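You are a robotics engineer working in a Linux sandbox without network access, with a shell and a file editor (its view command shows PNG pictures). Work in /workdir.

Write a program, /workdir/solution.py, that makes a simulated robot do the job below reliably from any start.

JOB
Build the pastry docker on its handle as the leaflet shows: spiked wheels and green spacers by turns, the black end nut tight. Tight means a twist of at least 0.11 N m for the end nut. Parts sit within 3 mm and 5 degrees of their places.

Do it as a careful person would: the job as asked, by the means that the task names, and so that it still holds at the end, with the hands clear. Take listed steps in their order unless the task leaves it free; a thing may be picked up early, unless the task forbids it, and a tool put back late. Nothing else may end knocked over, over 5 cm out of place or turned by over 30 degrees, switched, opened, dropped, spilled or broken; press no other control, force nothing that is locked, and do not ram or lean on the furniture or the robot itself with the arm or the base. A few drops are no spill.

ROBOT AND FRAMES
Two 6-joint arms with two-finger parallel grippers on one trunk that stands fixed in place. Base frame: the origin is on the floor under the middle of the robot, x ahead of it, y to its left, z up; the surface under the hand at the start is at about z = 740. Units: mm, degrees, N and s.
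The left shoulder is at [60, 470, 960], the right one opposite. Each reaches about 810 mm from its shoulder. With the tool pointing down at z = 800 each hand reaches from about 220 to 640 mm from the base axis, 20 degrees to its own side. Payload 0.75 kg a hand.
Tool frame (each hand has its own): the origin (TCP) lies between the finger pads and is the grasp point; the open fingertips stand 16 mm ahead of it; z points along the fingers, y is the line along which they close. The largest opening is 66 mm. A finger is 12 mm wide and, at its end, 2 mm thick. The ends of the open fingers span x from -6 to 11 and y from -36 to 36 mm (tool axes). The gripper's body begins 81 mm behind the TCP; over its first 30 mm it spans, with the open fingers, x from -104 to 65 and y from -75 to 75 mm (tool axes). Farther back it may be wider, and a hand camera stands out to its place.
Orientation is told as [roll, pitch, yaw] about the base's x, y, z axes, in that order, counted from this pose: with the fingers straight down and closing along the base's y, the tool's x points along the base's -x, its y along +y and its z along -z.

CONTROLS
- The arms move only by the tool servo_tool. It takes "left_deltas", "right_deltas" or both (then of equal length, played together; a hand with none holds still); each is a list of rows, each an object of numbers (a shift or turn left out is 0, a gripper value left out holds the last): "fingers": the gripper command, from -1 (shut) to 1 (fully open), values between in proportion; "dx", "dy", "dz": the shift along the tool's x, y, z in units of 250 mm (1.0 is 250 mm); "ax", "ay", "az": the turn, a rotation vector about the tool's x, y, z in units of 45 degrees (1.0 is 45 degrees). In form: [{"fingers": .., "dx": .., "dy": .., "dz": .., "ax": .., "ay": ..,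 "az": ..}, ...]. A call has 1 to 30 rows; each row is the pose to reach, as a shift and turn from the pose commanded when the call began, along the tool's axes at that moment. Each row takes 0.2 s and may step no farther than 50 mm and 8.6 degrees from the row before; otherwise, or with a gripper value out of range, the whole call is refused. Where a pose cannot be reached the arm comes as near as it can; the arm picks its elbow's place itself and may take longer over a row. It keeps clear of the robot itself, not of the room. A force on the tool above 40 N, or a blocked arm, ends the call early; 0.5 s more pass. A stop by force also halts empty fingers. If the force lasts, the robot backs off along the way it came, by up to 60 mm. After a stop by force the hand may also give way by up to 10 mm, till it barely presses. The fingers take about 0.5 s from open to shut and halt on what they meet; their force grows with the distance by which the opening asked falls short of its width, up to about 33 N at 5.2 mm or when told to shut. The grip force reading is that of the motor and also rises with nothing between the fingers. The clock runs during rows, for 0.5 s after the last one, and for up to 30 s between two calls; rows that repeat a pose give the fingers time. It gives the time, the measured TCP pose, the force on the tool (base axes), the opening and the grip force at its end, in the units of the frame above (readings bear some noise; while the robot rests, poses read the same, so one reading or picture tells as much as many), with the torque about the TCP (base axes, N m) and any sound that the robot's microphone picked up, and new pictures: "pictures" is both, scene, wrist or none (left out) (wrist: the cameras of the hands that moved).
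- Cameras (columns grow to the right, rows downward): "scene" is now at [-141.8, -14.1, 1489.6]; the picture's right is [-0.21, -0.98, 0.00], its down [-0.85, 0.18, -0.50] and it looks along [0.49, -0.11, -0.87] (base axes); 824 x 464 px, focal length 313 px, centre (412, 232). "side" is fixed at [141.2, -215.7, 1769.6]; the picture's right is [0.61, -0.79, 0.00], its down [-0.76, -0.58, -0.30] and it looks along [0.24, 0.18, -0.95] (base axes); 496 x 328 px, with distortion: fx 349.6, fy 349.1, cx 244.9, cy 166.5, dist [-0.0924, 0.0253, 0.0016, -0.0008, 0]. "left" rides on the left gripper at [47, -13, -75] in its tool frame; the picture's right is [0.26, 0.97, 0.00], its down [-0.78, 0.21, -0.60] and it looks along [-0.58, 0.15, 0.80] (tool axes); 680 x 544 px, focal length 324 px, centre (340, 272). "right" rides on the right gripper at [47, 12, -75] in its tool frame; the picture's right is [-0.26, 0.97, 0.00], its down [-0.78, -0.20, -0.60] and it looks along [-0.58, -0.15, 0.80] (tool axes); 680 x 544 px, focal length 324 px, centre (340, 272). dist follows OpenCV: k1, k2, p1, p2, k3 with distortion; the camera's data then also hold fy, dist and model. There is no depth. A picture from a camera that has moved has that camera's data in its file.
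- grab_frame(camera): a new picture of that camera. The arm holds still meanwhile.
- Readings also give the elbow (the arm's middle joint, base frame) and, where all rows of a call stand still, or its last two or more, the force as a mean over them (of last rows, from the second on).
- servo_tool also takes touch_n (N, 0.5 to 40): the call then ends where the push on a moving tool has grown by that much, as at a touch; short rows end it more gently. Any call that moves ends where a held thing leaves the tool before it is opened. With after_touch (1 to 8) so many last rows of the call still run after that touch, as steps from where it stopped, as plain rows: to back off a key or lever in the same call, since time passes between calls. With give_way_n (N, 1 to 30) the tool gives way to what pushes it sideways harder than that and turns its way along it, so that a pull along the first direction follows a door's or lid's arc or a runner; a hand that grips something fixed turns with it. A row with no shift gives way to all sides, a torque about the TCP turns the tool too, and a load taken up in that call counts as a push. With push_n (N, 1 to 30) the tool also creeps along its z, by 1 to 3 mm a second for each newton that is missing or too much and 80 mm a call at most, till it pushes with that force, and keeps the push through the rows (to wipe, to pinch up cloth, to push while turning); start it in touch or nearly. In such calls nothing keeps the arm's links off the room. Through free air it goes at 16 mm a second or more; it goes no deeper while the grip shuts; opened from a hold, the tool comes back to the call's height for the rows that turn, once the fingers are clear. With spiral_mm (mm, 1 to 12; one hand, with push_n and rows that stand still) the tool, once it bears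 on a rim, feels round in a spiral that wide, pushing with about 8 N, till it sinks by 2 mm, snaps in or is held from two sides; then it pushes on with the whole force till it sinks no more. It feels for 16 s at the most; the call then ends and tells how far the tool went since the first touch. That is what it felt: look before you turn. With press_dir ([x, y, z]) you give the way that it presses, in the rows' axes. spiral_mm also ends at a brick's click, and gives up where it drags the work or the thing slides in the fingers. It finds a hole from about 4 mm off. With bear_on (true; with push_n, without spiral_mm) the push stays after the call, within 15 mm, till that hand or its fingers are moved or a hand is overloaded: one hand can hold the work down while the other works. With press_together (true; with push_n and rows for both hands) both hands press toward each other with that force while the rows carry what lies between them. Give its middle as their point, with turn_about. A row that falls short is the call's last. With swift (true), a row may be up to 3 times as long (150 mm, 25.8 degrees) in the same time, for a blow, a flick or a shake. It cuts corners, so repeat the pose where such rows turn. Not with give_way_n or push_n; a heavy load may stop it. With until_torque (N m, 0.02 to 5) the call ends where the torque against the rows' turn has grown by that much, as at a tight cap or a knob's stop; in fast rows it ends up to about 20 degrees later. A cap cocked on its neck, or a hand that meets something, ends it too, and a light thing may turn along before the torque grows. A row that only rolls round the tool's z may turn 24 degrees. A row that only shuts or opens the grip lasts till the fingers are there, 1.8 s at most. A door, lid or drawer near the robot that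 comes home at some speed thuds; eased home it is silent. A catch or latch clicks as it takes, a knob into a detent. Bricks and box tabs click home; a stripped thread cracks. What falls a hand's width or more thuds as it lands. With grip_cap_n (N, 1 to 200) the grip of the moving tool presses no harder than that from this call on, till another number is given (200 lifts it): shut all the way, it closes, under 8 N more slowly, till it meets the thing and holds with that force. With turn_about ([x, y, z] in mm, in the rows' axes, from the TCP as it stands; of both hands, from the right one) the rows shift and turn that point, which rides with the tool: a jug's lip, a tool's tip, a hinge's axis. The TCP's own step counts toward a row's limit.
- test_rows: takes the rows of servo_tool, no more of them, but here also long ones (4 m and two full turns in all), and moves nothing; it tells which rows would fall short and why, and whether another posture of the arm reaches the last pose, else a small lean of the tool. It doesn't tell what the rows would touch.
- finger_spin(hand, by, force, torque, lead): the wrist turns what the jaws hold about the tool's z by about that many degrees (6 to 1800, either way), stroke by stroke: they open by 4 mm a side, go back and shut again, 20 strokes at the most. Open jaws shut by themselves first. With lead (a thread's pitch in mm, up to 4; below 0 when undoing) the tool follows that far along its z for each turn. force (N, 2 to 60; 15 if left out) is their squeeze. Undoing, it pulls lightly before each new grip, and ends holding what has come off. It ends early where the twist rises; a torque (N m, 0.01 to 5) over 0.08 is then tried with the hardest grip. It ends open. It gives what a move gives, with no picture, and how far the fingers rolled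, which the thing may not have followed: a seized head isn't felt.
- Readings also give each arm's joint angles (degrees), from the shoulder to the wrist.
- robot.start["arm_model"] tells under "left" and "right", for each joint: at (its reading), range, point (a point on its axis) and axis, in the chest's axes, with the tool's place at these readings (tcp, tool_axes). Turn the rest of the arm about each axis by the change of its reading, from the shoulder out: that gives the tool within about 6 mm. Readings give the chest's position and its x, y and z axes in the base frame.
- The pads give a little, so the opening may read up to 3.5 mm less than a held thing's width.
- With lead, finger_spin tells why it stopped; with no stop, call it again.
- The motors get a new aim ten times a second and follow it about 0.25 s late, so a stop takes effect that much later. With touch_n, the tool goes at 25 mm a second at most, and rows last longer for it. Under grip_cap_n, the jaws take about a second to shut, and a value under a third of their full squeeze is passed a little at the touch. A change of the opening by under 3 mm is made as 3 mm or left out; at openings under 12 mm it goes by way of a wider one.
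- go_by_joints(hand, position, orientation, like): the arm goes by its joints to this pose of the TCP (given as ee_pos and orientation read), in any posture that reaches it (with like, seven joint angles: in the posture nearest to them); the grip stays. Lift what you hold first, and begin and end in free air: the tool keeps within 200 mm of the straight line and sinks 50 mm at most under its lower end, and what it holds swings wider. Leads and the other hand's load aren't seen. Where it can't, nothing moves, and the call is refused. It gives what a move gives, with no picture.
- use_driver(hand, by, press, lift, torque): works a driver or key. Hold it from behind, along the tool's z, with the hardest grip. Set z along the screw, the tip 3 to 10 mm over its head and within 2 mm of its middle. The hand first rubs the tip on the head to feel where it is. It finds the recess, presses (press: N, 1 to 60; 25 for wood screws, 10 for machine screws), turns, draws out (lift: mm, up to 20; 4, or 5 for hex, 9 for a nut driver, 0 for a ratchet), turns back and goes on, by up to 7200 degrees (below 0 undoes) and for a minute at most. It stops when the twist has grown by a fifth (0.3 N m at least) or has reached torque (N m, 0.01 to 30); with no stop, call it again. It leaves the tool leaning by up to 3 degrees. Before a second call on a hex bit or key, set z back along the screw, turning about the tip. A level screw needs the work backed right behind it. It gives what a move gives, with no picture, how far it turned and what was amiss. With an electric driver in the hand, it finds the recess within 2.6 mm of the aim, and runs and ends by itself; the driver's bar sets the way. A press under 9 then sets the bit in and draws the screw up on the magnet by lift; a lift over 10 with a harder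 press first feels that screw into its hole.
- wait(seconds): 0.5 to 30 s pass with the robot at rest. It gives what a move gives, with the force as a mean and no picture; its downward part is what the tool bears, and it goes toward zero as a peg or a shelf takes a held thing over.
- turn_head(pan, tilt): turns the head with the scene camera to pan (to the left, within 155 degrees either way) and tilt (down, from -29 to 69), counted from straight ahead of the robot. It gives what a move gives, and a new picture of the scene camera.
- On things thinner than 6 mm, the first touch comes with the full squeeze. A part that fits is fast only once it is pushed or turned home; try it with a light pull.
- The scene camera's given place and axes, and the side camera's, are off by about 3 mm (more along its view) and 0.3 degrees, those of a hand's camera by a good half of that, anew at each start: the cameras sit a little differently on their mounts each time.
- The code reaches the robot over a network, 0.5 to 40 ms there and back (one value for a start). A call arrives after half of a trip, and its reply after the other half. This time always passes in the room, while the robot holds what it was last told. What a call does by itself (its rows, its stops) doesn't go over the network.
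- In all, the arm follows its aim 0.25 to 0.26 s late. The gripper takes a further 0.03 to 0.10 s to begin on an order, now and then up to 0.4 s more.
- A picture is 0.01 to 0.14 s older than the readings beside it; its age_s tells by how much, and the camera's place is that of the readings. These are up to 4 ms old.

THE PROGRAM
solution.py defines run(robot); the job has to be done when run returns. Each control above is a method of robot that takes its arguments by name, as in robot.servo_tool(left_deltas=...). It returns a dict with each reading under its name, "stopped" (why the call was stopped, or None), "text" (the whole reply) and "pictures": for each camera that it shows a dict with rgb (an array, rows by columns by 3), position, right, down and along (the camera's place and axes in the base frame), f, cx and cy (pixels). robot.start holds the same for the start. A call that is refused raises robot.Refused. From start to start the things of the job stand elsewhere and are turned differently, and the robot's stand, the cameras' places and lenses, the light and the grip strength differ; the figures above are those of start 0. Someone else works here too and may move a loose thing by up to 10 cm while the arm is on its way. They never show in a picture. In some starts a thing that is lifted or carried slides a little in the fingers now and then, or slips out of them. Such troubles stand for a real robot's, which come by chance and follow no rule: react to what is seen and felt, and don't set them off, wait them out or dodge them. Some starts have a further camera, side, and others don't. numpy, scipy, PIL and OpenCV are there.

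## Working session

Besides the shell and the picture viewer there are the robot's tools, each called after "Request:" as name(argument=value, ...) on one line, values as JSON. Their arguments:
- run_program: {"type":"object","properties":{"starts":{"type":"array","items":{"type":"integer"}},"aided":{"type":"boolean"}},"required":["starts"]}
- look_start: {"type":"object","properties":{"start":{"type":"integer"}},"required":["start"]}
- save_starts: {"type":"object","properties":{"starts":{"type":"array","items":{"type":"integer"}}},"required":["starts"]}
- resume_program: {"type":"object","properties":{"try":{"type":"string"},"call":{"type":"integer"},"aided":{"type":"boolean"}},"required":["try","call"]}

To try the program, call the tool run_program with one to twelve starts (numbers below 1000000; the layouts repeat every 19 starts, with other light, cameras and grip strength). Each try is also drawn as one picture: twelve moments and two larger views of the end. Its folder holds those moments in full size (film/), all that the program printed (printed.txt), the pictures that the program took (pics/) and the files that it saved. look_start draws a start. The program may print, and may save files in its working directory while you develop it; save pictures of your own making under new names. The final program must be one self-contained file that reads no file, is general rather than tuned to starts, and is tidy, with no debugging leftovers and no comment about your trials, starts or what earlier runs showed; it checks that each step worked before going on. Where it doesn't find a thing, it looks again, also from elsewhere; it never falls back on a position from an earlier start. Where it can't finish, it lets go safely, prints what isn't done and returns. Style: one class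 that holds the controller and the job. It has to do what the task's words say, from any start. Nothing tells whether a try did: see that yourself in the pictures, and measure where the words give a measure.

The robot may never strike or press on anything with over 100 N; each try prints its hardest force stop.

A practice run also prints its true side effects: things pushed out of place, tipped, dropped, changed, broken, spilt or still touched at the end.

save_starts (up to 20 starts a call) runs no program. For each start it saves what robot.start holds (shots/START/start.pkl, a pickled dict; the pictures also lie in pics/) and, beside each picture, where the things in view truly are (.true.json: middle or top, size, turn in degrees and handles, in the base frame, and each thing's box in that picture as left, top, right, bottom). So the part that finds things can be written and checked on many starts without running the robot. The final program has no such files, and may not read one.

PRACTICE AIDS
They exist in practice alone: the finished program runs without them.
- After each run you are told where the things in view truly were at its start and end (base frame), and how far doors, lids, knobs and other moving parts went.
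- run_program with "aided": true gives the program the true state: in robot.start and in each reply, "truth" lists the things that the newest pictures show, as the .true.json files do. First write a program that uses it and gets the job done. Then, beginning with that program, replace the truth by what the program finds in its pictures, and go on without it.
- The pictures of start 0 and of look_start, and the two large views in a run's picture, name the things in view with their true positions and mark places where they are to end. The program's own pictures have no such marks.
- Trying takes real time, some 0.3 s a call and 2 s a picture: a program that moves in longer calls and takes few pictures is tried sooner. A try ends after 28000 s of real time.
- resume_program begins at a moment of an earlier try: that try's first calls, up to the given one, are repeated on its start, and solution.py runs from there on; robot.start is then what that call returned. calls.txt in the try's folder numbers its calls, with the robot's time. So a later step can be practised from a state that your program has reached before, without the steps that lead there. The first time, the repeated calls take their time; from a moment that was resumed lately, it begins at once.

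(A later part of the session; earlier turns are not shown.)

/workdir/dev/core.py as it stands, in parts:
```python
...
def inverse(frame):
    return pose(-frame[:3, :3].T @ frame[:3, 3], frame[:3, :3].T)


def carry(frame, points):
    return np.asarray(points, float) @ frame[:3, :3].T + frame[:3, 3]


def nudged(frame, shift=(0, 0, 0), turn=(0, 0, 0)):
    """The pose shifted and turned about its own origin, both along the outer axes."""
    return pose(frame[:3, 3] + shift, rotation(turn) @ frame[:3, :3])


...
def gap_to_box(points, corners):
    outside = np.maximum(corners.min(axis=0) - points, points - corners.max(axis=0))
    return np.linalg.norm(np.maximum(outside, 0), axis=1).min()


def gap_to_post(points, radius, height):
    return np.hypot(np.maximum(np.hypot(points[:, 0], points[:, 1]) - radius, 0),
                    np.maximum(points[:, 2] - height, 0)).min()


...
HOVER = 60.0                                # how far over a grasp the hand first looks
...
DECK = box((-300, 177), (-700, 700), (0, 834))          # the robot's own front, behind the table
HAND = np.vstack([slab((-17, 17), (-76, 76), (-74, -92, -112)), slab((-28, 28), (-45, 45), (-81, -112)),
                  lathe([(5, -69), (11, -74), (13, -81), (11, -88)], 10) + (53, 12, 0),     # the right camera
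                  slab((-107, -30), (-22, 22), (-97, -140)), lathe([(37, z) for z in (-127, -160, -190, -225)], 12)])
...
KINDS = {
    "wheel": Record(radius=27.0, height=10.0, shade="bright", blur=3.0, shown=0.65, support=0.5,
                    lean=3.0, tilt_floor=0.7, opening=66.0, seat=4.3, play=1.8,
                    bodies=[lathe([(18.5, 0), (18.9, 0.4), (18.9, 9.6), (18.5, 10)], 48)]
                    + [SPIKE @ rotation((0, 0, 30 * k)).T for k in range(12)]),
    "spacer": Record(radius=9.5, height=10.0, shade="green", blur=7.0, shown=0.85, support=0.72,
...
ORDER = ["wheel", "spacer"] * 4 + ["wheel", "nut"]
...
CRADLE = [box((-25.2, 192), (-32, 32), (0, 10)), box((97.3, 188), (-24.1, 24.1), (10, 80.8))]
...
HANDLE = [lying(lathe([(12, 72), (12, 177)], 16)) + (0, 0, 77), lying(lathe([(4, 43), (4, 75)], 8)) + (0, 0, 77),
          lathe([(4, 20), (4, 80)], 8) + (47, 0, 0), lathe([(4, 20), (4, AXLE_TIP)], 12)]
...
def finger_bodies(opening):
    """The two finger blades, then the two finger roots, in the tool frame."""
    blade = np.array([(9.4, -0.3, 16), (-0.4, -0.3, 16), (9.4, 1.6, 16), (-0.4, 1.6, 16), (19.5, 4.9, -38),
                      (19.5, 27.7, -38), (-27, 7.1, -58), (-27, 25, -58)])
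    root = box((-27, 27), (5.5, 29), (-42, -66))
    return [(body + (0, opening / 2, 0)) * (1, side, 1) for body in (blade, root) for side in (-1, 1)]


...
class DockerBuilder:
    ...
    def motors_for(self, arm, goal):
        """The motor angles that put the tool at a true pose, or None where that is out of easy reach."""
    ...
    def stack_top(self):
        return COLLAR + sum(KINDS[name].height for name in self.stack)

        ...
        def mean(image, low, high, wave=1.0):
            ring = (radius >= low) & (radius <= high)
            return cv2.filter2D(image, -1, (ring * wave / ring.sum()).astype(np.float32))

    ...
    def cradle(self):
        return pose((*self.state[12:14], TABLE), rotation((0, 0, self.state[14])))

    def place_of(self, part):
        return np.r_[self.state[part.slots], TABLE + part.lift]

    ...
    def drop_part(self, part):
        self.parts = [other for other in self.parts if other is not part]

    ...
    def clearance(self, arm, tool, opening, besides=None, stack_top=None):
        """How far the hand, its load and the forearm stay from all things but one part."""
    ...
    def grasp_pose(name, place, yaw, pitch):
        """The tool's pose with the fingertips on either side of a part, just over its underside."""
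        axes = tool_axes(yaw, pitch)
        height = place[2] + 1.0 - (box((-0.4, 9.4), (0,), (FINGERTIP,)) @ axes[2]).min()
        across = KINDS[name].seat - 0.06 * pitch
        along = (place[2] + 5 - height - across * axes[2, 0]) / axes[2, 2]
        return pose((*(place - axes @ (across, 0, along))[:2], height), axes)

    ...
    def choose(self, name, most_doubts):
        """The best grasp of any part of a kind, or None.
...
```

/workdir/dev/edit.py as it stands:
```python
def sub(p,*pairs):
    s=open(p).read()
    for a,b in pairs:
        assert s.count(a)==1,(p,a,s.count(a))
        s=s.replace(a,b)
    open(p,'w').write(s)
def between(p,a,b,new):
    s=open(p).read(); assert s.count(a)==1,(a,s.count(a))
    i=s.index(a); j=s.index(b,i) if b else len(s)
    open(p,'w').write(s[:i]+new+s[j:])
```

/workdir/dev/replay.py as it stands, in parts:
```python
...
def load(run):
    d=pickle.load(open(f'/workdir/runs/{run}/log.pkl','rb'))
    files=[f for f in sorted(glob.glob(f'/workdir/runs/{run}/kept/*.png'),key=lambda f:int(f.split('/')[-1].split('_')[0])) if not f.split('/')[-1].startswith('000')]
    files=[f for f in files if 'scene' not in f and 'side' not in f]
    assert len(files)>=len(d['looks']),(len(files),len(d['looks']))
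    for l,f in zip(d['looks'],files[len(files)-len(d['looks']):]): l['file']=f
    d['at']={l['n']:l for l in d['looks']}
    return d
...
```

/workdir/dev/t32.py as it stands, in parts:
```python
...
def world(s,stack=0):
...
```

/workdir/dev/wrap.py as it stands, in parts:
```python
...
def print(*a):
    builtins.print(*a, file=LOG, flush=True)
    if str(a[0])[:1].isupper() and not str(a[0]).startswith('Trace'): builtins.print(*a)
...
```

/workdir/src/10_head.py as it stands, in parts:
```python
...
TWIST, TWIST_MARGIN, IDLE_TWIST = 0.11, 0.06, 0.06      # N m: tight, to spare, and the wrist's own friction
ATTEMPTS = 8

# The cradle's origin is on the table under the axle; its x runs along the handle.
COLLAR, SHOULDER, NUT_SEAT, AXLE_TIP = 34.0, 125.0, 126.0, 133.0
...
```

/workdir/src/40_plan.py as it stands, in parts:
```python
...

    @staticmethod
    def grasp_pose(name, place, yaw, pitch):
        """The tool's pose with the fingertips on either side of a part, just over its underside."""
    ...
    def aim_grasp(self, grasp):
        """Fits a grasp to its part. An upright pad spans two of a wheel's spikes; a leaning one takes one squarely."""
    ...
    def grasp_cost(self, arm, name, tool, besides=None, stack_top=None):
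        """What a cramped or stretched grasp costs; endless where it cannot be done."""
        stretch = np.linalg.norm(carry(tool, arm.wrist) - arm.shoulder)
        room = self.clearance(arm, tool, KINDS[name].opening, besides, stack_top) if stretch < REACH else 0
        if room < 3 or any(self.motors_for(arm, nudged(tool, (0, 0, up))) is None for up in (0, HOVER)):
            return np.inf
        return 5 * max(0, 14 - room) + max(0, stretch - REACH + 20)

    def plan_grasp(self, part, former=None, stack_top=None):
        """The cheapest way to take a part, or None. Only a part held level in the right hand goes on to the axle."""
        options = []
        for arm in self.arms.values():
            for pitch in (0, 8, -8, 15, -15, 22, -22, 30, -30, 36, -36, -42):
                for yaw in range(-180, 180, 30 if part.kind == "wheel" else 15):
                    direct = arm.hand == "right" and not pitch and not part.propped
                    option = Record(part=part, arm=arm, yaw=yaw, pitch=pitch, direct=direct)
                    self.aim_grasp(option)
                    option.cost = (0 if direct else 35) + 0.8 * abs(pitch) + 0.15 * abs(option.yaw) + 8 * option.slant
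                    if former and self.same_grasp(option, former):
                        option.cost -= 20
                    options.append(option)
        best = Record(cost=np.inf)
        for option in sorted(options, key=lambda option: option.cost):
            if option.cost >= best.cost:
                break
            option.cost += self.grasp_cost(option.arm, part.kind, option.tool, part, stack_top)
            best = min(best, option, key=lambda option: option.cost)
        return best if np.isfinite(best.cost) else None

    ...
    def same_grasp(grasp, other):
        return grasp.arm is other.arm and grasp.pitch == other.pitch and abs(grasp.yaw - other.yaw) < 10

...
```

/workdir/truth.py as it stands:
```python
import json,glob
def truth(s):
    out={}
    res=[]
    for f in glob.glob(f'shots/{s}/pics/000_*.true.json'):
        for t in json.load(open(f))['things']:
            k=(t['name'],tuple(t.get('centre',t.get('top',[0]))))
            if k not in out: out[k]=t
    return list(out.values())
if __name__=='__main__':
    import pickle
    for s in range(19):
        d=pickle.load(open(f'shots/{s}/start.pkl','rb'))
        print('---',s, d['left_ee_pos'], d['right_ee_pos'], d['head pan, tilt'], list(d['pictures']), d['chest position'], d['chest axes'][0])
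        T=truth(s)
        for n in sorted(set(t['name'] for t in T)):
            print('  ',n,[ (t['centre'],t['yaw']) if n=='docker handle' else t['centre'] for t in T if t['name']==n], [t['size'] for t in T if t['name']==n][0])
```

View /workdir/runs/028_start50/film.png

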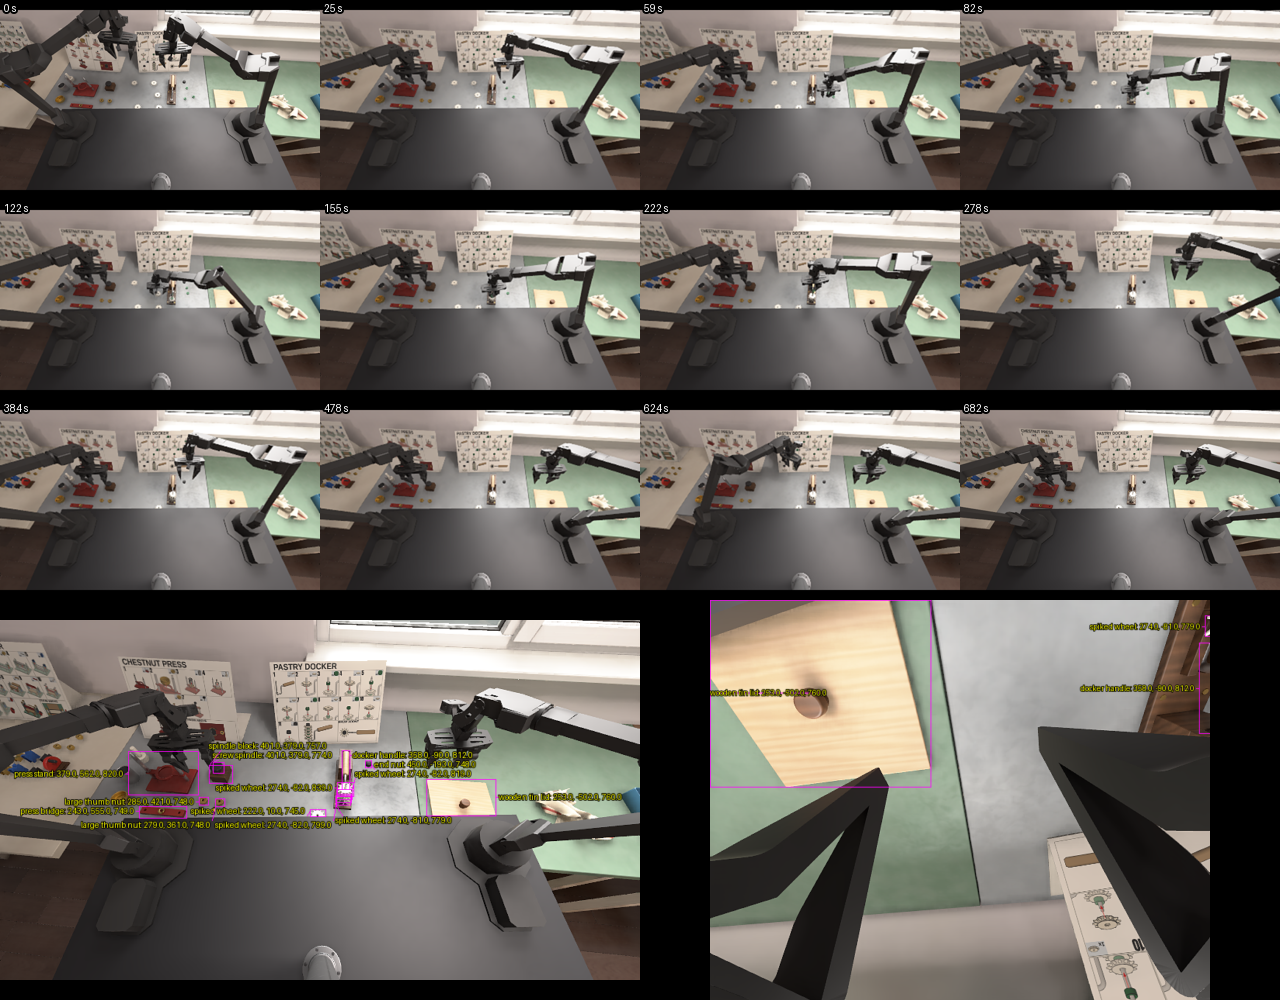

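```bash
cd /workdir && ls runs | grep -E "start(12|31|50)$"; for r in $(ls -d runs/*start12 runs/*start31); do echo $r; grep "PICK\|picked" $r/log.txt | cut -c1-120 | head -8; done; cat dev/t32.py; cat dev/t49.py
```

```text
022_start31
028_start50
runs/022_start31
[22 t=29] PICK wheel [324.3  17.5] right yaw -9 pitch 0 cost 1
[30 t=40] picked right yaw -10 pitch 0 cost -19
[38 t=50] PICK spacer [ 200.2 -106.1] right yaw -180 pitch -15 cost 123
[48 t=66] picked right yaw -180 pitch -15 cost 105
[54 t=75] PICK spacer [ 287.9 -187.6] right yaw 0 pitch 0 cost 0
[62 t=89] picked right yaw 0 pitch 0 cost -20
[71 t=100] PICK wheel [434.1  42.8] left yaw 18 pitch -8 cost 44
[81 t=114] picked left yaw 18 pitch -8 cost 24
from replay import *
from truth import truth
def world(s,stack=0):
    d=pickle.load(open(f'shots/{s}/start.pkl','rb')); T=truth(s)
    b=DockerBuilder(Fake(d))
    H=[t for t in T if t['name']=='docker handle'][0]; a=np.radians(H['yaw']+90)
    b.state[12:15]=np.r_[np.array(H['centre'][:2])-83.6*np.array([np.cos(a),np.sin(a)]),H['yaw']+90]; b.cradle_found=True
    for t in T:
        if t['name'] in NAME: p=b.add_part(NAME[t['name']],np.array(t['centre'],float)); p.solid=True; p.axes=rotation((0,0,t['yaw']))
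    b.stack=ORDER[:stack]
    return b
if __name__=='__main__':
  for s in range(19):
    b=world(s); out=[]; t0=time.time()
    for name in ORDER:
        g=b.choose(name,1)
        if g is None:
            out.append(f'NONE {name} '+str([b.place_of(p)[:2] for p in b.parts if p.kind==name])); b.drop_part([p for p in b.parts if p.kind==name][0])
        else:
            p=b.place_of(g.part)
            if not g.direct or g.cost>25: out.append(f"{name[0]}({p[0]:.0f},{p[1]:.0f}){g.arm.hand[0]} y{g.yaw:.0f} p{g.pitch} r{b.clearance(g.arm,g.tool,KINDS[name].opening,g.part):.0f}")
            b.drop_part(g.part)
            if not g.direct:
                g.arm.held=Record(kind=name,grip=inverse(g.tool)@pose(p)); g.arm.motors=b.motors_for(g.arm,g.tool)
                try: q,y=b.plan_relay(g.arm,g.yaw,g.pitch); out[-1]+=f'>{np.linalg.norm(q-p):.0f}'
                except Setback: out[-1]+='>NOWHERE'
                g.arm.held=None
        b.stack.append(name)
    print(s,' | '.join(o for o in out if ' p0 r' not in o or 'l y' not in o),f'{time.time()-t0:.0f}s')
from replay import *
# why is a part not found: run n
imgs=[]
for item in sys.argv[1:]:
    d=load(item.split(":")[0]); n=int(item.split(":")[1])
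    b,arm=restore(d,n); view=b.snap(arm); hand=b.hand_cover(arm,view)
    hidden=hand|b.cradle_cover(view,CRADLE[1:]+b.handle_bodies()); table=b.table_image(view,hidden); sets=[]
    for name,place,yaw in b.spot_parts(table):
        kind=KINDS[name]; distance=np.linalg.norm(place-view.camera[:3,3])
        f=b.best_fit(view,kind.bodies,[pose(place,rotation((0,0,yaw)))],b.shifts_round(view,place,kind.blur),kind.shade,hidden,(0.04*distance,)*3+(kind.lean,kind.lean,5))
        ok=b.fit_part(view,name,place,yaw,hidden)
        print(n,name,place[:2],'dist %.0f'%distance,f and ('sup %.2f'%f.support,f.pose[:3,3],f.pose[:2,2],'shown %.2f'%b.visible(b.project(view,carry(f.pose,drum(name)))[0],hidden).mean()),bool(ok))
        if f: sets.append((b.outline(view,[carry(f.pose,x) for x in kind.bodies],hidden)[1],(0,255,0) if ok else (255,0,0)))
    print(' kept',[(f.kind[0],f.place.round().tolist(),'P'*f.propped) for f in b.level(arm,view,b.fit_parts(view,table,hidden))])
    print(' map',[(p.kind[0],b.place_of(p)[:2].round().tolist()) for p in b.parts])
    view.rgb[hidden]*=0.6; imgs.append(draw(view,sets,scale=1))
save(imgs,cols=min(3,len(imgs)))ls: cannot access 'runs/*start12': No such file or directory
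```

```bash
cd /workdir && cat dev/replay.py | head -60; cat > dev/t60.py <<'E'
from t32 import *
def parts_gaps(b,arm,tool,opening,besides):
    fingers = np.vstack([(body[:, None] * share + body * (1 - share)).reshape(-1, 3) for body in finger_bodies(opening) for share in (0.1, 0.26, 0.42)])
    wrist = carry(tool, arm.wrist)
    forearm = np.linspace(wrist, (wrist + arm.shoulder) / 2, 12) - (0, 0, 40)
    out={}
    for nm,points in (('hand',carry(tool,HAND*(1,-arm.side,1))),('fing',carry(tool,fingers)),('fore',forearm)):
        local = carry(inverse(b.cradle()), points)
        out[nm]=dict(deck=gap_to_box(points,DECK),base=gap_to_box(local,CRADLE[0]),axle=gap_to_box(local,HANDLE[3]),stack=gap_to_post(local,27,b.stack_top()))
    return ' '.join(f'{a}-{k}:{v:.0f}' for a in out for k,v in out[a].items() if v<15)
if __name__=='__main__':
  for dx in (0,-5):
    b=world(12); b.state[12]+=dx; b.state[15::2]+=dx
    part=min((p for p in b.parts if p.kind=='spacer'),key=lambda p:b.place_of(p)[0])
    print(b.place_of(part),b.state[12:15])
    res=[]
    for arm in b.arms.values():
        for pitch in range(-45,46,3):
            for yaw in range(-180,180,5):
                tool=b.grasp_pose('spacer',b.place_of(part),yaw,pitch)
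                room=b.clearance(arm,tool,36,part)
                if room>0:
                    ok=[b.motors_for(arm,nudged(tool,(0,0,up))) is not None for up in (0,HOVER)]
                    res.append((round(room,1),arm.hand,yaw,pitch,ok,parts_gaps(b,arm,tool,36,part)))
    for r in sorted(res,reverse=True)[:25]: print(r)
E
python3 dev/t60.py | cut -c1-200
```

```text
import sys,glob,pickle,copy,time; sys.path.insert(0,'/workdir/dev'); sys.path.insert(0,'/workdir')
from core import *
from PIL import Image
np.set_printoptions(suppress=True,linewidth=220,precision=2)
NAME={'spiked wheel':'wheel','green spacer':'spacer','end nut':'nut'}
class Fake:
    def __init__(s,start,picture=None,hand=None): s.start=start; s.picture=picture; s.hand=hand
    def grab_frame(s,camera): return {'pictures':{camera:s.picture}}
def load(run):
    d=pickle.load(open(f'/workdir/runs/{run}/log.pkl','rb'))
    files=[f for f in sorted(glob.glob(f'/workdir/runs/{run}/kept/*.png'),key=lambda f:int(f.split('/')[-1].split('_')[0])) if not f.split('/')[-1].startswith('000')]
    files=[f for f in files if 'scene' not in f and 'side' not in f]
    assert len(files)>=len(d['looks']),(len(files),len(d['looks']))
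    for l,f in zip(d['looks'],files[len(files)-len(d['looks']):]): l['file']=f
    d['at']={l['n']:l for l in d['looks']}
    return d
def restore(d,l,cls=None):
    if isinstance(l,int): l=d['at'][l]
    b=(cls or DockerBuilder).__new__(cls or DockerBuilder); b.__dict__.update(copy.deepcopy(l['state']))
    for p in b.parts:
        if not hasattr(p,'axes'): p.axes,p.lift,p.propped=rotation((0,0,p.yaw)),0.0,False
    b.robot=Fake(d['start'],dict(l['picture'],rgb=np.array(Image.open(l['file']).convert('RGB'))))
    return b,b.arms[l['hand']]
def draw(view,sets,crop=None,scale=3):
    img=cv2.resize(view.rgb.astype(np.uint8),None,fx=scale,fy=scale,interpolation=cv2.INTER_CUBIC)
    for px,col in sets:
        for p in np.atleast_2d(px): cv2.circle(img,tuple(int(v) for v in np.round(p*scale-0.5)),1,col,-1)
    if crop: img=img[crop[1]*scale:crop[3]*scale,crop[0]*scale:crop[2]*scale]
    return img
def save(imgs,name='/tmp/o.png',cols=None):
    cols=cols or len(imgs); h=max(i.shape[0] for i in imgs); w=max(i.shape[1] for i in imgs)
    out=np.zeros((h*((len(imgs)+cols-1)//cols),w*cols,3),np.uint8)
    for k,i in enumerate(imgs): out[k//cols*h:k//cols*h+i.shape[0],k%cols*w:k%cols*w+i.shape[1]]=i
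    Image.fromarray(out).save(name)
[ 207. -103.  740.] [274.86 -80.26  -6.  ]
(np.float64(8.6), 'right', -180, -12, [True, True], 'hand-axle:9 fing-deck:10')
(np.float64(7.1), 'right', -180, -9, [True, True], 'hand-deck:15 fing-deck:7')
(np.float64(6.1), 'right', 175, -12, [True, True], 'hand-axle:9 fing-deck:6')
(np.float64(6.1), 'right', 175, -15, [True, True], 'hand-axle:6 fing-deck:9')
(np.float64(6.1), 'right', -175, -12, [True, True], 'hand-axle:11 fing-deck:6')
(np.float64(5.2), 'right', -170, -15, [True, True], 'hand-axle:5 fing-deck:5')
(np.float64(4.3), 'right', 170, -15, [True, True], 'hand-axle:4 fing-deck:5')
(np.float64(4.3), 'left', 170, -15, [False, False], 'hand-axle:4 fing-deck:5')
(np.float64(4.2), 'right', -180, -6, [True, True], 'hand-deck:10 fing-deck:4')
(np.float64(3.6), 'right', -175, -15, [True, True], 'hand-axle:4 fing-deck:9')
(np.float64(3.1), 'right', 175, -9, [True, True], 'hand-deck:12 fing-deck:3')
(np.float64(3.1), 'right', -175, -9, [True, True], 'hand-deck:12 hand-axle:13 fing-deck:3')
(np.float64(3.0), 'right', -170, -18, [True, True], 'hand-axle:3 fing-deck:8')
(np.float64(2.9), 'right', -50, 45, [True, True], 'hand-deck:4 fing-deck:7 fing-base:5 fing-axle:14 fing-stack:3')
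(np.float64(2.9), 'left', -50, 45, [False, False], 'hand-deck:4 fing-deck:7 fing-base:5 fing-axle:14 fing-stack:3 fore-axle:15')
(np.float64(2.2), 'right', 170, -12, [True, True], 'hand-deck:13 hand-axle:10 fing-deck:2')
(np.float64(2.2), 'right', -170, -12, [True, True], 'hand-deck:13 hand-axle:6 fing-deck:2')
(np.float64(2.2), 'left', 170, -12, [False, False], 'hand-deck:13 hand-axle:6 fing-deck:2')
(np.float64(1.7), 'right', -50, 42, [True, True], 'hand-deck:2 hand-axle:15 fing-deck:5 fing-base:7 fing-axle:14 fing-stack:3')
(np.float64(1.7), 'left', -50, 42, [False, False], 'hand-deck:2 hand-axle:15 fing-deck:5 fing-base:7 fing-axle:14 fing-stack:3')
(np.float64(1.6), 'right', -10, 12, [True, True], 'hand-deck:2 hand-axle:2 fing-deck:10 fing-axle:12 fing-stack:10')
(np.float64(1.5), 'right', 175, -18, [True, True], 'hand-axle:1 fing-deck:12')
(np.float64(1.5), 'right', 165, -15, [True, True], 'hand-deck:11 hand-axle:2 fing-deck:2 fing-axle:14 fing-stack:12')
(np.float64(1.5), 'right', -45, 36, [True, True], 'hand-deck:4 hand-axle:3 fing-deck:5 fing-base:10 fing-axle:11 fing-stack:1')
(np.float64(1.5), 'right', -180, -15, [True, True], 'hand-axle:1 fing-deck:13')
[ 202. -103.  740.] [269.86 -80.26  -6.  ]
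(np.float64(5.1), 'right', -180, -12, [True, True], 'hand-axle:9 fing-deck:5')
(np.float64(4.1), 'right', 175, -15, [True, True], 'hand-axle:6 fing-deck:4')
(np.float64(3.6), 'right', -175, -15, [True, True], 'hand-axle:4 fing-deck:4')
(np.float64(3.0), 'right', -170, -18, [True, True], 'hand-axle:3 fing-deck:3')
(np.float64(2.1), 'right', -180, -9, [True, True], 'hand-deck:11 fing-deck:2')
(np.float64(1.5), 'right', 175, -18, [True, True], 'hand-axle:1 fing-deck:7')
(np.float64(1.5), 'right', -180, -15, [True, True], 'hand-axle:1 fing-deck:8')
(np.float64(1.1), 'right', 175, -12, [True, True], 'hand-deck:13 hand-axle:9 fing-deck:1')
(np.float64(1.1), 'right', -175, -12, [True, True], 'hand-deck:13 hand-axle:11 fing-deck:1')
(np.float64(1.0), 'left', 175, -18, [False, False], 'hand-axle:1 fing-deck:7')
(np.float64(0.8), 'right', -45, 42, [True, True], 'hand-deck:4 hand-axle:9 fing-deck:4 fing-base:7 fing-axle:11 fing-stack:1')
(np.float64(0.8), 'left', -45, 42, [False, False], 'hand-deck:4 hand-axle:9 fing-deck:4 fing-base:7 fing-axle:11 fing-stack:1 fore-axle:6')
(np.float64(0.4), 'right', -10, 12, [True, True], 'hand-deck:0 hand-axle:2 fing-deck:5 fing-axle:12 fing-stack:10')
(np.float64(0.4), 'right', -170, -21, [True, True], 'hand-axle:0 fing-deck:6')
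(np.float64(0.3), 'left', 175, -12, [False, False], 'hand-deck:13 hand-axle:0 fing-deck:1')
(np.float64(0.2), 'right', 170, -15, [True, True], 'hand-deck:13 hand-axle:4 fing-deck:0')
(np.float64(0.2), 'right', -5, 12, [True, True], 'hand-deck:0 hand-axle:3 fing-deck:9 fing-stack:13')
(np.float64(0.2), 'right', -170, -15, [True, True], 'hand-deck:13 hand-axle:5 fing-deck:0')
(np.float64(0.2), 'left', 175, -15, [False, False], 'hand-axle:0 fing-deck:4')
(np.float64(0.2), 'left', 170, -15, [False, False], 'hand-deck:13 hand-axle:4 fing-deck:0')
(np.float64(0.2), 'left', -5, 12, [False, False], 'hand-deck:0 hand-axle:3 fing-deck:9 fing-stack:13')
(np.float64(0.2), 'left', -10, 12, [False, False], 'hand-deck:0 hand-axle:2 fing-deck:5 fing-axle:12 fing-stack:10')
(np.float64(0.1), 'right', 15, 15, [True, True], 'hand-deck:2 hand-axle:0 fing-deck:5')
(np.float64(0.1), 'right', -165, -21, [True, True], 'hand-axle:0 fing-deck:3')
(np.float64(0.1), 'right', -180, -18, [True, True], 'hand-axle:0 fing-deck:11')
```

```bash
cd /workdir && cat > /tmp/e.py <<'E'
import sys; sys.path.insert(0,'dev')
from edit import *
between('src/40_plan.py','    def plan_grasp(self','    @staticmethod\n    def same_grasp','''    def grasp_options(self, part, step, former):
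        """Ways to take a part, about a step apart in yaw and half of that in pitch, the most natural first."""
        options, leans = [], np.arange(8, 46, step // 2)
        for arm in self.arms.values():
            for pitch in (0, *leans, *-leans):
                for yaw in range(-180, 180, 30 if part.kind == "wheel" else step):
                    direct = arm.hand == "right" and not pitch and not part.propped
                    option = Record(part=part, arm=arm, yaw=yaw, pitch=pitch, direct=direct)
                    self.aim_grasp(option)
                    option.cost = (0 if direct else 35) + 0.8 * abs(pitch) + 0.15 * abs(option.yaw) + 8 * option.slant
                    if former and self.same_grasp(option, former):
                        option.cost -= 20
                    options.append(option)
        return sorted(options, key=lambda option: option.cost)

    def plan_grasp(self, part, former=None, stack_top=None):
        """The cheapest way to take a part, or None. Only a part held level in the right hand goes on to the axle."""
        best = Record(cost=np.inf)
        for step in (15, 5):
            for option in self.grasp_options(part, step, former):
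                if option.cost >= best.cost:
                    break
                option.cost += self.grasp_cost(option.arm, part.kind, option.tool, part, stack_top)
                best = min(best, option, key=lambda option: option.cost)
            if best.cost < AWKWARD:
                break
        return best if np.isfinite(best.cost) else None

''')
sub('src/10_head.py',('ATTEMPTS = 8\n','ATTEMPTS = 8\nAWKWARD = 90.0                              # a grasp that costs this much is worth a finer search\n'))
E
python3 /tmp/e.py; cat dev/edit.py; ./mk.sh dev; sed -n 44,85p src/40_plan.py; python3 dev/t32.py | cut -c1-250
```

```text
def sub(p,*pairs):
    s=open(p).read()
    for a,b in pairs:
        assert s.count(a)==1,(p,a,s.count(a))
        s=s.replace(a,b)
    open(p,'w').write(s)
def between(p,a,b,new):
    s=open(p).read(); assert s.count(a)==1,(a,s.count(a))
    i=s.index(a); j=s.index(b,i) if b else len(s)
    open(p,'w').write(s[:i]+new+s[j:])
1538 solution.py
        """What a cramped or stretched grasp costs; endless where it cannot be done."""
        stretch = np.linalg.norm(carry(tool, arm.wrist) - arm.shoulder)
        room = self.clearance(arm, tool, KINDS[name].opening, besides, stack_top) if stretch < REACH else 0
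        if room < 3 or any(self.motors_for(arm, nudged(tool, (0, 0, up))) is None for up in (0, HOVER)):
            return np.inf
        return 5 * max(0, 14 - room) + max(0, stretch - REACH + 20)

    def grasp_options(self, part, step, former):
        """Ways to take a part, about a step apart in yaw and half of that in pitch, the most natural first."""
        options, leans = [], np.arange(8, 46, step // 2)
        for arm in self.arms.values():
            for pitch in (0, *leans, *-leans):
                for yaw in range(-180, 180, 30 if part.kind == "wheel" else step):
                    direct = arm.hand == "right" and not pitch and not part.propped
                    option = Record(part=part, arm=arm, yaw=yaw, pitch=pitch, direct=direct)
                    self.aim_grasp(option)
                    option.cost = (0 if direct else 35) + 0.8 * abs(pitch) + 0.15 * abs(option.yaw) + 8 * option.slant
                    if former and self.same_grasp(option, former):
                        option.cost -= 20
                    options.append(option)
        return sorted(options, key=lambda option: option.cost)

    def plan_grasp(self, part, former=None, stack_top=None):
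        """The cheapest way to take a part, or None. Only a part held level in the right hand goes on to the axle."""
        best = Record(cost=np.inf)
        for step in (15, 5):
            for option in self.grasp_options(part, step, former):
                if option.cost >= best.cost:
                    break
                option.cost += self.grasp_cost(option.arm, part.kind, option.tool, part, stack_top)
                best = min(best, option, key=lambda option: option.cost)
            if best.cost < AWKWARD:
                break
        return best if np.isfinite(best.cost) else None

    @staticmethod
    def same_grasp(grasp, other):
        return grasp.arm is other.arm and grasp.pitch == other.pitch and abs(grasp.yaw - other.yaw) < 10

    def plan_relay(self, arm, yaw, pitch):
        """Where, and at what yaw, to set a held part down so that the right hand can take it upright."""
        name, best = arm.held.kind, Record(cost=np.inf)
0 w(469,-26)r y23 p-15 r18>73 | w(534,80)l y-27 p-15 r33>167 2s
1 w(428,5)l y-21 p-8 r29>77 | w(531,45)l y-27 p-22 r42>181 2s
2 w(504,-44)r y39 p-15 r15>77 2s
3 w(409,11)l y1 p-8 r24>89 | w(496,-31)l y-67 p-29 r23>118 2s
4 w(531,-21)l y-21 p-36 r23>119 2s
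5 w(229,-117)r y-189 p0 r11 | w(451,-16)r y17 p-15 r40>38 2s
6 w(532,99)l y8 p-15 r48>192 | w(459,1)r y25 p-15 r23>92 | w(548,-19)l y-41 p-36 r32>227 2s
7 w(544,25)l y-42 p-29 r61>143 | n(556,-204)r y90 p-15 r15>98 2s
8 s(218,-242)r y-180 p0 r10 | w(521,14)l y-35 p-22 r45>118 2s
9 s(454,-248)r y90 p0 r6 | w(443,23)l y-8 p-8 r54>72 | s(204,-384)r y0 p29 r20>79 | w(229,-44)r y-4 p15 r20>33 2s
10 w(539,13)l y-40 p-29 r17>145 2s
11 w(227,3)r y-2 p15 r18>35 | n(504,-283)r y-90 p15 r14>213 2s
12 s(207,-103)r y-180 p-12 r9>120 | w(443,202)l y0 p-8 r27>210 | w(440,47)l y18 p-8 r14>119 | w(228,158)l y-4 p15 r18>159 | w(222,10)l y32 p29 r16>102 11s
13 w(493,187)l y13 p-15 r15>232 | w(518,51)l y-37 p-15 r15>197 2s
14 s(472,-259)r y45 p0 r9 | w(455,28)l y-30 p-8 r92>72 2s
15 w(496,1)l y-27 p-22 r51>100 2s
16 w(550,107)l y4 p-15 r29>212 | w(520,8)l y-23 p-29 r60>153 2s
17 w(429,5)l y-12 p-8 r59>51 | w(514,-49)r y53 p-15 r21>87 1s
18 w(576,24)l y-30 p-36 r20>239 2s
```

```bash
cd /workdir && cat > dev/t61.py <<'E'
from t32 import *
rng=np.random.default_rng(int(sys.argv[1]))
errs=[];offs=[]
for f in sorted(glob.glob('runs/02[458]_*/log.pkl')):
    d=pickle.load(open(f,'rb')); st=d['final']['state_at_axle']
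    if st is not None:
        errs.append(st[:12])
        H=[t for t in d['start']['truth'] if t['name']=='docker handle'][0]; a=np.radians(H['yaw']+90)
        offs.append(st[12:15]-np.r_[np.array(H['centre'][:2])-83.6*np.array([np.cos(a),np.sin(a)]),H['yaw']+90])
offs=np.array(offs); print('map offsets mean',offs.mean(0),'sd',offs.std(0),'min',offs.min(0),'max',offs.max(0))
for s in range(int(sys.argv[1]),19,2):
    bad=[];worst=99
    for dx,dy in ((-9,0),(8,0),(0,8),(0,-8),(7,-7),(-7,7)):
        b=world(s); b.state[:12]=errs[rng.integers(len(errs))]; b.state[12]+=dx; b.state[13]+=dy; b.state[15::2]+=dx; b.state[16::2]+=dy
        b.state[15:]+=rng.normal(0,1,len(b.state)-15)
        for name in ORDER:
            g=b.choose(name,1)
            if g is None:
                ps=[p for p in b.parts if p.kind==name]; bad.append((dx,dy,name,b.place_of(ps[0])[:2].round().tolist())); b.drop_part(ps[0])
            else:
                r=b.clearance(g.arm,g.tool,KINDS[name].opening,g.part)
                if r<worst: worst=r; w=(name,b.place_of(g.part)[:2].round().tolist(),round(g.yaw),g.pitch)
                b.drop_part(g.part)
            b.stack.append(name)
    print(s,'least room %.1f'%worst,w,bad,flush=True)
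E
(python3 dev/t61.py 0 > /tmp/a0 & python3 dev/t61.py 1 > /tmp/a1; wait); cat /tmp/a0 /tmp/a1 | cut -c1-250
```

```text
map offsets mean [ 1.3  -0.48  0.05] sd [4.04 3.09 0.61] min [-5.83 -5.8  -1.46] max [9.98 5.25 1.39]
0 least room 13.7 ('nut', [523.0, -208.0], 75, 0) []
2 least room 10.8 ('spacer', [305.0, -175.0], -15, 0) []
4 least room 12.9 ('nut', [426.0, -229.0], 0, 0) []
6 least room 12.3 ('spacer', [402.0, -189.0], 45, 0) []
8 least room 10.5 ('spacer', [219.0, -250.0], -180, 0) []
10 least room 13.6 ('spacer', [362.0, -221.0], 15, 0) []
12 least room 3.1 ('spacer', [197.0, -105.0], -180, np.int64(-15)) []
14 least room 10.0 ('spacer', [479.0, -259.0], 45, 0) []
16 least room 14.0 ('nut', [492.0, -235.0], 45, 0) []
18 least room 14.0 ('spacer', [330.0, -126.0], 165, 0) []
map offsets mean [ 1.3  -0.48  0.05] sd [4.04 3.09 0.61] min [-5.83 -5.8  -1.46] max [9.98 5.25 1.39]
1 least room 11.7 ('spacer', [238.0, -261.0], -30, 0) []
3 least room 13.3 ('nut', [487.0, -198.0], 135, 0) []
5 least room 10.0 ('wheel', [228.0, -109.0], -189, 0) []
7 least room 13.7 ('nut', [556.0, -195.0], 90, np.int64(-15)) []
9 least room 7.1 ('spacer', [463.0, -249.0], 90, 0) []
11 least room 13.6 ('spacer', [526.0, -388.0], -120, 0) []
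13 least room 10.0 ('wheel', [240.0, 83.0], -20, 0) []
15 least room 14.2 ('spacer', [347.0, -220.0], 0, 0) []
17 least room 12.3 ('wheel', [404.0, -78.0], 65, 0) []
```

```bash
cd /workdir && cat dev/t48.py; python3 dev/t48.py 2>&1 | cut -c1-200 | tail -50
```

```text
import sys,glob,pickle,re,numpy as np
sys.path.insert(0,'dev'); from core import *
np.set_printoptions(suppress=True,linewidth=220,precision=0)
NAME={'spiked wheel':'wheel','green spacer':'spacer','end nut':'nut'}
for run in sorted(glob.glob('runs/'+sys.argv[1]+'*')):
    lines=open(run+'/log.txt').read().split('\n'); d=None
    for i,l in enumerate(lines):
        m=re.match(r'\[(\d+) t=\d+\] PICK (\w+) \[(.*?)\]',l)
        if m: kind,at,n0=m[2],np.array(m[3].split(),float),int(m[1])
        if l.startswith('Setback') and ('not where it was' in l or 'did not close' in l or 'not get down' in l) and 'cradle' not in l:
            d=d or pickle.load(open(run+'/log.pkl','rb')); n=int(re.match(r'\s*\[(\d+)',lines[i-1])[1])
            s=''
            for k in [k for k in d['looks'] if k['n']<=n+12][-6:]:
                c=[t['centre'][:2]-at for t in k['truth'] or [] if NAME.get(t['name'])==kind]
                s+=f" {k['n']}{'*' if k['n']==n else ''}:{min(c,key=np.linalg.norm) if c else None}"
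            print(run[5:],l[9:40],n0,s)
Traceback (most recent call last):
  File "/workdir/dev/t48.py", line 5, in <module>
    for run in sorted(glob.glob('runs/'+sys.argv[1]+'*')):
                                        ~~~~~~~~^^^
IndexError: list index out of range
```

```bash
cd /workdir && for p in 020 021 022 023 024 025 028; do python3 dev/t48.py $p 2>&1 | cut -c1-200; done
```

```text
023_start21 the fingers did not close on th 249  277:[-134.  190.] 287:[-135.  187.] 288:[-135.  187.] 290:[-135.  187.] 293:[-135.  187.] 295:[-135.  187.]
023_start21 the fingers did not close on th 249  293:[-135.  187.] 295:[-135.  187.] 301:[-135.  188.] 302:[-135.  188.] 304:[-135.  188.] 307:[-135.  188.]
023_start21 the fingers did not close on th 249  311:[-135.  188.] 319:[-135.  187.] 320:[-135.  187.] 322:[-135.  187.] 325:[-135.  187.] 328:[-135.  186.]
023_start21 the fingers did not close on th 249  325:[-135.  187.] 328:[-135.  186.] 332:[-135.  187.] 333:[-135.  187.] 335:[-135.  187.] 338:[-135.  187.]
023_start21 the fingers did not close on th 249  338:[-135.  187.] 342:[-135.  187.] 348:[-135.  187.] 349:[-135.  187.] 351:[-135.  187.] 354:[-135.  187.]
023_start21 the fingers did not close on th 249  358:[-135.  187.] 362:[-135.  187.] 363:[-135.  187.] 365:[-135.  187.] 368:[-135.  187.] 371:[-135.  187.]
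023_start21 the fingers did not close on th 249  371:[-135.  187.] 376:[-135.  187.] 377:[-135.  187.] 379:[-135.  187.] 382:[-135.  187.] 385:[-135.  187.]
023_start21 the fingers did not close on th 249  377:[-135.  187.] 379:[-135.  187.] 382:[-135.  187.] 385:[-135.  187.] 392:[-135.  190.] 393:[-135.  190.]
023_start22 the wheel is not where it was s 185  191*:[22. 55.] 193:[22. 55.] 194:[22. 55.] 196:[22. 55.] 198:[22. 55.] 202:[22. 55.]
023_start23 the wheel is not where it was s 246  246:[-6.  0.] 250*:[-6.  0.] 251:[-6.  0.] 253:[-6.  0.] 257:[-6.  0.] 259:[-6.  0.]
023_start23 the wheel is not where it was s 267  267:[-17.  12.] 269*:[-17.  12.] 270:[-17.  12.] 272:[-17.  12.] 276:[-17.  12.] 278:[-17.  12.]
023_start26 the nut is not where it was see 303  310:[-0. -8.] 311:[-0. -8.] 314:[-0. -8.] 316:[-0. -8.] 318:[-0. -8.] 320:[-0. -8.]
023_start27 the fingers do not get down bes 232  240:[-1. -2.] 241:[-1. -2.] 244:[-1. -2.] 246:[-1. -2.] 248:[-1. -2.] 250:[-1. -2.]
023_start27 the fingers do not get down bes 246  250:[-1. -2.] 255:[2. 4.] 256:[2. 4.] 258:[2. 4.] 260:[2. 4.] 264:[2. 4.]
023_start27 the wheel is not where it was s 372  376:[-2. -8.] 378*:[-26. -75.] 379:[-26. -75.] 381:[-26. -75.] 385:[-26. -75.] 387:[-26. -75.]
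023_start27 the fingers do not get down bes 552  558:[-3. -3.] 563:[-1.  1.] 564:[-1.  1.] 567:[-1.  1.] 569:[-1.  1.] 573:[-1.  1.]
023_start27 the fingers do not get down bes 577  583:[-1. -0.] 587:[3. 5.] 588:[3. 5.] 591:[3. 5.] 593:[3. 5.] 597:[3. 5.]
023_start27 the fingers do not get down bes 601  607:[4. 0.] 612:[6. 3.] 613:[6. 3.] 616:[6. 3.] 618:[6. 3.] 622:[6. 3.]
023_start27 the fingers do not get down bes 626  632:[ 6. -3.] 636:[8. 2.] 637:[8. 2.] 640:[8. 2.] 642:[8. 2.] 646:[8. 2.]
023_start27 the fingers do not get down bes 650  656:[ 5. -0.] 660:[5. 5.] 661:[5. 5.] 664:[5. 5.] 666:[5. 5.] 670:[5. 5.]
023_start27 the fingers do not get down bes 674  686:[10.  2.] 687:[10.  2.] 689:[10.  2.] 691:[10.  2.] 693:[10.  2.] 695:[10.  2.]
023_start27 the fingers did not close on th 766  812:[-146.   96.] 818:[-147.   96.] 819:[-147.   96.] 821:[-147.   96.] 824:[-147.   96.] 827:[-147.   96.]
023_start27 the fingers did not close on th 766  827:[-147.   96.] 832:[-146.   98.] 833:[-146.   98.] 835:[-146.   98.] 838:[-146.   98.] 841:[-146.   98.]
023_start27 the fingers did not close on th 766  841:[-146.   98.] 846:[-147.   98.] 847:[-147.   98.] 849:[-147.   98.] 852:[-147.   98.] 854:[-147.   98.]
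023_start27 the fingers did not close on th 766  854:[-147.   98.] 859:[-147.   98.] 860:[-147.   98.] 862:[-147.   98.] 865:[-147.   98.] 868:[-147.   98.]
023_start27 the fingers did not close on th 766  868:[-147.   98.] 872:[-147.   98.] 873:[-147.   98.] 875:[-147.   98.] 878:[-147.   98.] 881:[-147.   98.]
023_start27 the fingers did not close on th 766  878:[-147.   98.] 881:[-147.   98.] 886:[-147.   98.] 887:[-147.   98.] 889:[-147.   98.] 892:[-147.   98.]
023_start27 the fingers did not close on th 766  892:[-147.   98.] 897:[-147.   94.] 902:[-147.   94.] 903:[-147.   94.] 905:[-147.   94.] 908:[-147.   94.]
023_start27 the fingers did not close on th 766  903:[-147.   94.] 905:[-147.   94.] 908:[-147.   94.] 914:[-147.   94.] 918:[-147.   94.] 919:[-147.   94.]
023_start29 the spacer is not where it was  41  45:[ 16. -58.] 46:[ 16. -58.] 48:[ 16. -58.] 50:[ 16. -58.] 52:[ 16. -58.] 55:[ 16. -58.]
023_start29 the spacer is not where it was  484  488:[-16.   7.] 489:[-16.   7.] 491:[-16.   7.] 493:[-16.   7.] 495:[-16.   7.] 497:[-16.   7.]
023_start29 the spacer is not where it was  499  503:[-17.   8.] 504:[-17.   8.] 506:[-17.   8.] 508:[-17.   8.] 510:[-17.   8.] 512:[-17.   8.]
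023_start29 the spacer is not where it was  522  518:[-16.   8.] 520:[-16.   8.] 522:[-16.   8.] 526*:[-16.   8.] 528:[-16.   8.] 529:[-16.   8.]
023_start30 the wheel is not where it was s 22  28:[28. 75.] 29:[28. 75.] 31:[28. 75.] 33:[28. 75.] 35:[28. 75.] 38:[28. 75.]
023_start32 the wheel is not where it was s 210  216*:[-70.   3.] 218:[-70.   3.] 219:[-70.   3.] 221:[-70.   3.] 223:[-70.   3.] 227:[-70.   3.]
023_start32 the wheel is not where it was s 231  237:[-36.  -5.] 238:[-36.  -5.] 240:[-36.  -5.] 242:[-36.  -5.] 244:[-36.  -5.] 246:[-36.  -5.]
024_start21 the spacer is not where it was  41  45:[-0.  7.] 46:[-0.  7.] 48:[-0.  7.] 50:[-0.  7.] 52:[-0.  7.] 55:[-0.  7.]
024_start35 the wheel is not where it was s 95  99:[-2.  2.] 101*:[15. 70.] 102:[15. 70.] 104:[15. 70.] 108:[15. 70.] 110:[15. 70.]
025_start26 the wheel is not where it was s 99  103*:[-17. -72.] 105:[-22. -87.] 106:[-22. -87.] 108:[-22. -87.] 110:[-22. -87.] 115:[-23. -88.]
025_start26 the nut is not where it was see 240  245*:[ 7. -3.] 247:[ 7. -3.] 248:[ 7. -3.] 250:[ 7. -3.] 252:[ 7. -3.] 257:[ 6. -4.]
025_start39 the wheel is not where it was s 262  268*:[ 74. -56.] 270:[ 74. -56.] 271:[ 74. -56.] 273:[ 74. -56.] 275:[ 74. -56.] 279:[ 74. -56.]
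025_start42 the wheel is not where it was s 183  188:[-2.  2.] 190:[-2.  2.] 192:[-2.  2.] 194:[-2.  2.] 196:[-2.  2.] 198:[-2.  2.]
025_start44 the wheel is not where it was s 22  24:[5. 3.] 26*:[ 5. 88.] 28:[ 5. 88.] 29:[ 5. 88.] 33:[ 5. 88.] 35:[ 5. 88.]
025_start45 the nut is not where it was see 235  243:[ 3. -4.] 245:[ 3. -4.] 247:[ 3. -4.] 249:[ 3. -4.] 250:[ 3. -4.] 252:[ 3. -4.]
025_start45 the nut is not where it was see 243  247*:[ 2. -4.] 249:[ 2. -4.] 250:[ 2. -4.] 252:[ 2. -4.] 254:[ 2. -4.] 256:[ 2. -4.]
025_start46 the spacer is not where it was  39  44*:[-77.   8.] 46:[-77.   8.] 47:[-77.   8.] 49:[-77.   8.] 51:[-77.   8.] 55:[-77.   8.]
025_start47 the wheel is not where it was s 109  113:[13. 54.] 115*:[22. 83.] 117:[22. 83.] 118:[22. 83.] 120:[22. 83.] 122:[22. 83.]
028_start50 the spacer is not where it was  39  41:[ 3. -0.] 44*:[ 51. -25.] 47:[ 51. -25.] 48:[ 51. -25.] 50:[ 51. -25.] 53:[ 51. -25.]
028_start54 the wheel is not where it was s 59  61:[0. 1.] 63*:[19. 93.] 65:[19. 93.] 66:[19. 93.] 70:[19. 93.] 72:[19. 93.]
028_start57 the spacer is not where it was  39  41:[-11.  -4.] 44*:[ 29. -56.] 47:[ 29. -56.] 48:[ 29. -56.] 50:[ 29. -56.] 53:[ 29. -56.]
028_start58 the spacer is not where it was  163  165:[0. 6.] 168*:[-38. -42.] 171:[-38. -42.] 172:[-38. -42.] 174:[-38. -42.] 177:[-38. -42.]
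```

```bash
cd /workdir && cat > dev/t62.py <<'E'
from t32 import *
rng=np.random.default_rng(int(sys.argv[1]))
tot=0;bad=[]
for s in range(int(sys.argv[1]),19,2):
    b=world(s)
    for name in ORDER:
        g=b.choose(name,1); part=g.part; p0=b.place_of(part).copy(); k=0
        for _ in range(100):
            a=rng.uniform(0,2*np.pi); p=p0+rng.uniform(55,100)*np.array([np.cos(a),np.sin(a),0]); r=KINDS[name].radius
            local=carry(inverse(b.cradle()),p)
            if p[0]-r<190 or gap_to_box(local[None],CRADLE[0])<r+8 or any(np.linalg.norm(b.place_of(o)-p)<r+KINDS[o.kind].radius+8 for o in b.parts if o is not part): continue
            b.state[part.slots]=p[:2]; tot+=1; k+=1
            if not b.plan_grasp(part): bad.append((s,len(b.stack),name,p[:2].round().tolist(),local[:2].round().tolist(),round(float(gap_to_box(local[None],CRADLE[0])-r)),round(float(np.hypot(*p[:2])))))
            if k==3: break
        b.drop_part(part); b.stack.append(name)
print(tot,len(bad))
for x in bad: print(x)
E
(python3 dev/t62.py 0 > /tmp/a0 & python3 dev/t62.py 1 > /tmp/a1; wait); cat /tmp/a0 /tmp/a1 | cut -c1-250
```

```text
300 5
(2, 8, 'wheel', [583.0, -84.0], [208.0, 83.0], 27, 589)
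(4, 8, 'wheel', [621.0, -24.0], [268.0, 91.0], 69, 622)
(6, 8, 'wheel', [635.0, -12.0], [216.0, 100.0], 45, 635)
(8, 8, 'wheel', [605.0, -9.0], [236.0, 144.0], 93, 605)
(18, 8, 'wheel', [648.0, -38.0], [259.0, 39.0], 41, 649)
270 1
(15, 7, 'spacer', [565.0, -78.0], [200.0, 63.0], 23, 570)
```

```bash
cd /workdir && python3 dev/t48.py 027 | cut -c1-200; python3 dev/t49.py 027_start44:57 027_start44:164 027_start23:111 027_start46:32 027_start46:104 027_start41:271 2>&1 | cut -c1-220
```

```text
027_start23 11 the wheel is not where it wa 107  111*:[35. 41.] 113:[35. 41.] 114:[35. 41.] 116:[35. 41.] 118:[35. 41.] 123:[35. 41.]
027_start41 71 the wheel is not where it wa 269  269:[2. 8.] 271*:[2. 8.] 274:[2. 8.] 279:[ 7. 10.] 281:[ 7. 10.] 282:[ 7. 10.]
027_start44 7 the wheel is not where it was 51  57*:[6. 5.] 59:[6. 5.] 60:[6. 5.] 62:[6. 5.] 64:[6. 5.] 69:[5. 4.]
027_start44 64 the wheel is not where it wa 162  164*:[9. 4.] 167:[ 2. 11.] 171:[ 3. 11.] 173:[ 3. 11.] 174:[ 3. 11.] 176:[ 3. 11.]
027_start46 2 the wheel is not where it was 30  30:[-2. -0.] 32*:[-2. -0.] 35:[-2. -0.] 40:[-2.  1.] 42:[-2.  1.] 43:[-2.  1.]
027_start46 04 the wheel is not where it wa 102  102:[-2. -4.] 104*:[ 0. -4.] 107:[-2. -4.] 112:[-1. -1.] 114:[-1. -1.] 115:[-1. -1.]
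027_start46 54 the wheel is not where it wa 248  254*:[-7. -2.] 256:[-7. -2.] 257:[-7. -2.] 259:[-7. -2.] 261:[-7. -2.] 266:[-7. -2.]
57 wheel [ 526. -324.] dist 127 ('sup 0.43', array([ 524.39, -324.89,  737.52]), array([0.16, 0.19]), 'shown 1.00') False
57 nut [ 581. -319.] dist 150 ('sup 0.98', array([ 591.45, -321.19,  738.57]), array([ 0., -0.]), 'shown 0.52') True
 kept []
 map [('w', [527.0, 96.0]), ('w', [542.0, -23.0]), ('w', [365.0, 44.0]), ('w', [454.0, -3.0]), ('n', [591.0, -321.0]), ('s', [362.0, -210.0]), ('s', [405.0, -193.0]), ('s', [296.0, -185.0]), ('w', [524.0, -327.0])]
164 nut [ 437. -427.] dist 183 ('sup 0.51', array([ 420.47, -461.96,  707.39]), array([ 0., -0.]), 'shown 0.31') False
164 nut [ 512. -425.] dist 180 ('sup 0.20', array([ 515.9 , -422.81,  734.01]), array([-0., -0.]), 'shown 0.86') False
 kept []
 map [('w', [530.0, 98.0]), ('w', [545.0, -22.0]), ('w', [455.0, -1.0]), ('n', [589.0, -323.0]), ('s', [359.0, -210.0]), ('s', [399.0, -196.0]), ('w', [519.0, -346.0]), ('s', [302.0, -192.0])]
 kept []
 map [('w', [429.0, 157.0]), ('w', [536.0, -21.0]), ('n', [659.0, 138.0]), ('s', [287.0, -166.0]), ('s', [528.0, -218.0]), ('n', [436.0, -237.0]), ('s', [309.0, -216.0]), ('w', [412.0, -202.0]), ('w', [344.0, -344.0]), (
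32 nut [ 324. -145.] dist 217 ('sup 0.60', array([ 337.45, -146.19,  737.58]), array([-0., -0.]), 'shown 0.38') False
 kept [('w', [527.0, 16.0], '')]
 map [('w', [446.0, 97.0]), ('w', [322.0, 116.0]), ('w', [524.0, 15.0]), ('w', [274.0, -23.0]), ('s', [219.0, -241.0]), ('s', [509.0, -283.0]), ('n', [493.0, -228.0]), ('s', [412.0, -214.0]), ('s', [285.0, -212.0])]
104 nut [ 326. -142.] dist 213 ('sup 0.70', array([ 341.5 , -154.9 ,  731.34]), array([-0., -0.]), 'shown 0.50') False
 kept [('w', [527.0, 13.0], '')]
 map [('w', [320.0, 117.0]), ('w', [522.0, 15.0]), ('s', [218.0, -242.0]), ('s', [512.0, -284.0]), ('n', [493.0, -227.0]), ('s', [411.0, -213.0]), ('w', [278.0, -24.0]), ('s', [257.0, -188.0])]
271 spacer [ 386. -409.] dist 189 ('sup 0.21', array([ 394.43, -417.23,  734.4 ]), array([-0., -0.]), 'shown 0.73') False
 kept []
 map [('w', [426.0, 187.0]), ('w', [428.0, 92.0]), ('w', [498.0, -39.0]), ('s', [288.0, -159.0]), ('s', [257.0, -195.0]), ('n', [483.0, -216.0]), ('n', [656.0, 20.0]), ('s', [381.0, -217.0]), ('s', [336.0, -195.0]), ('w'
```

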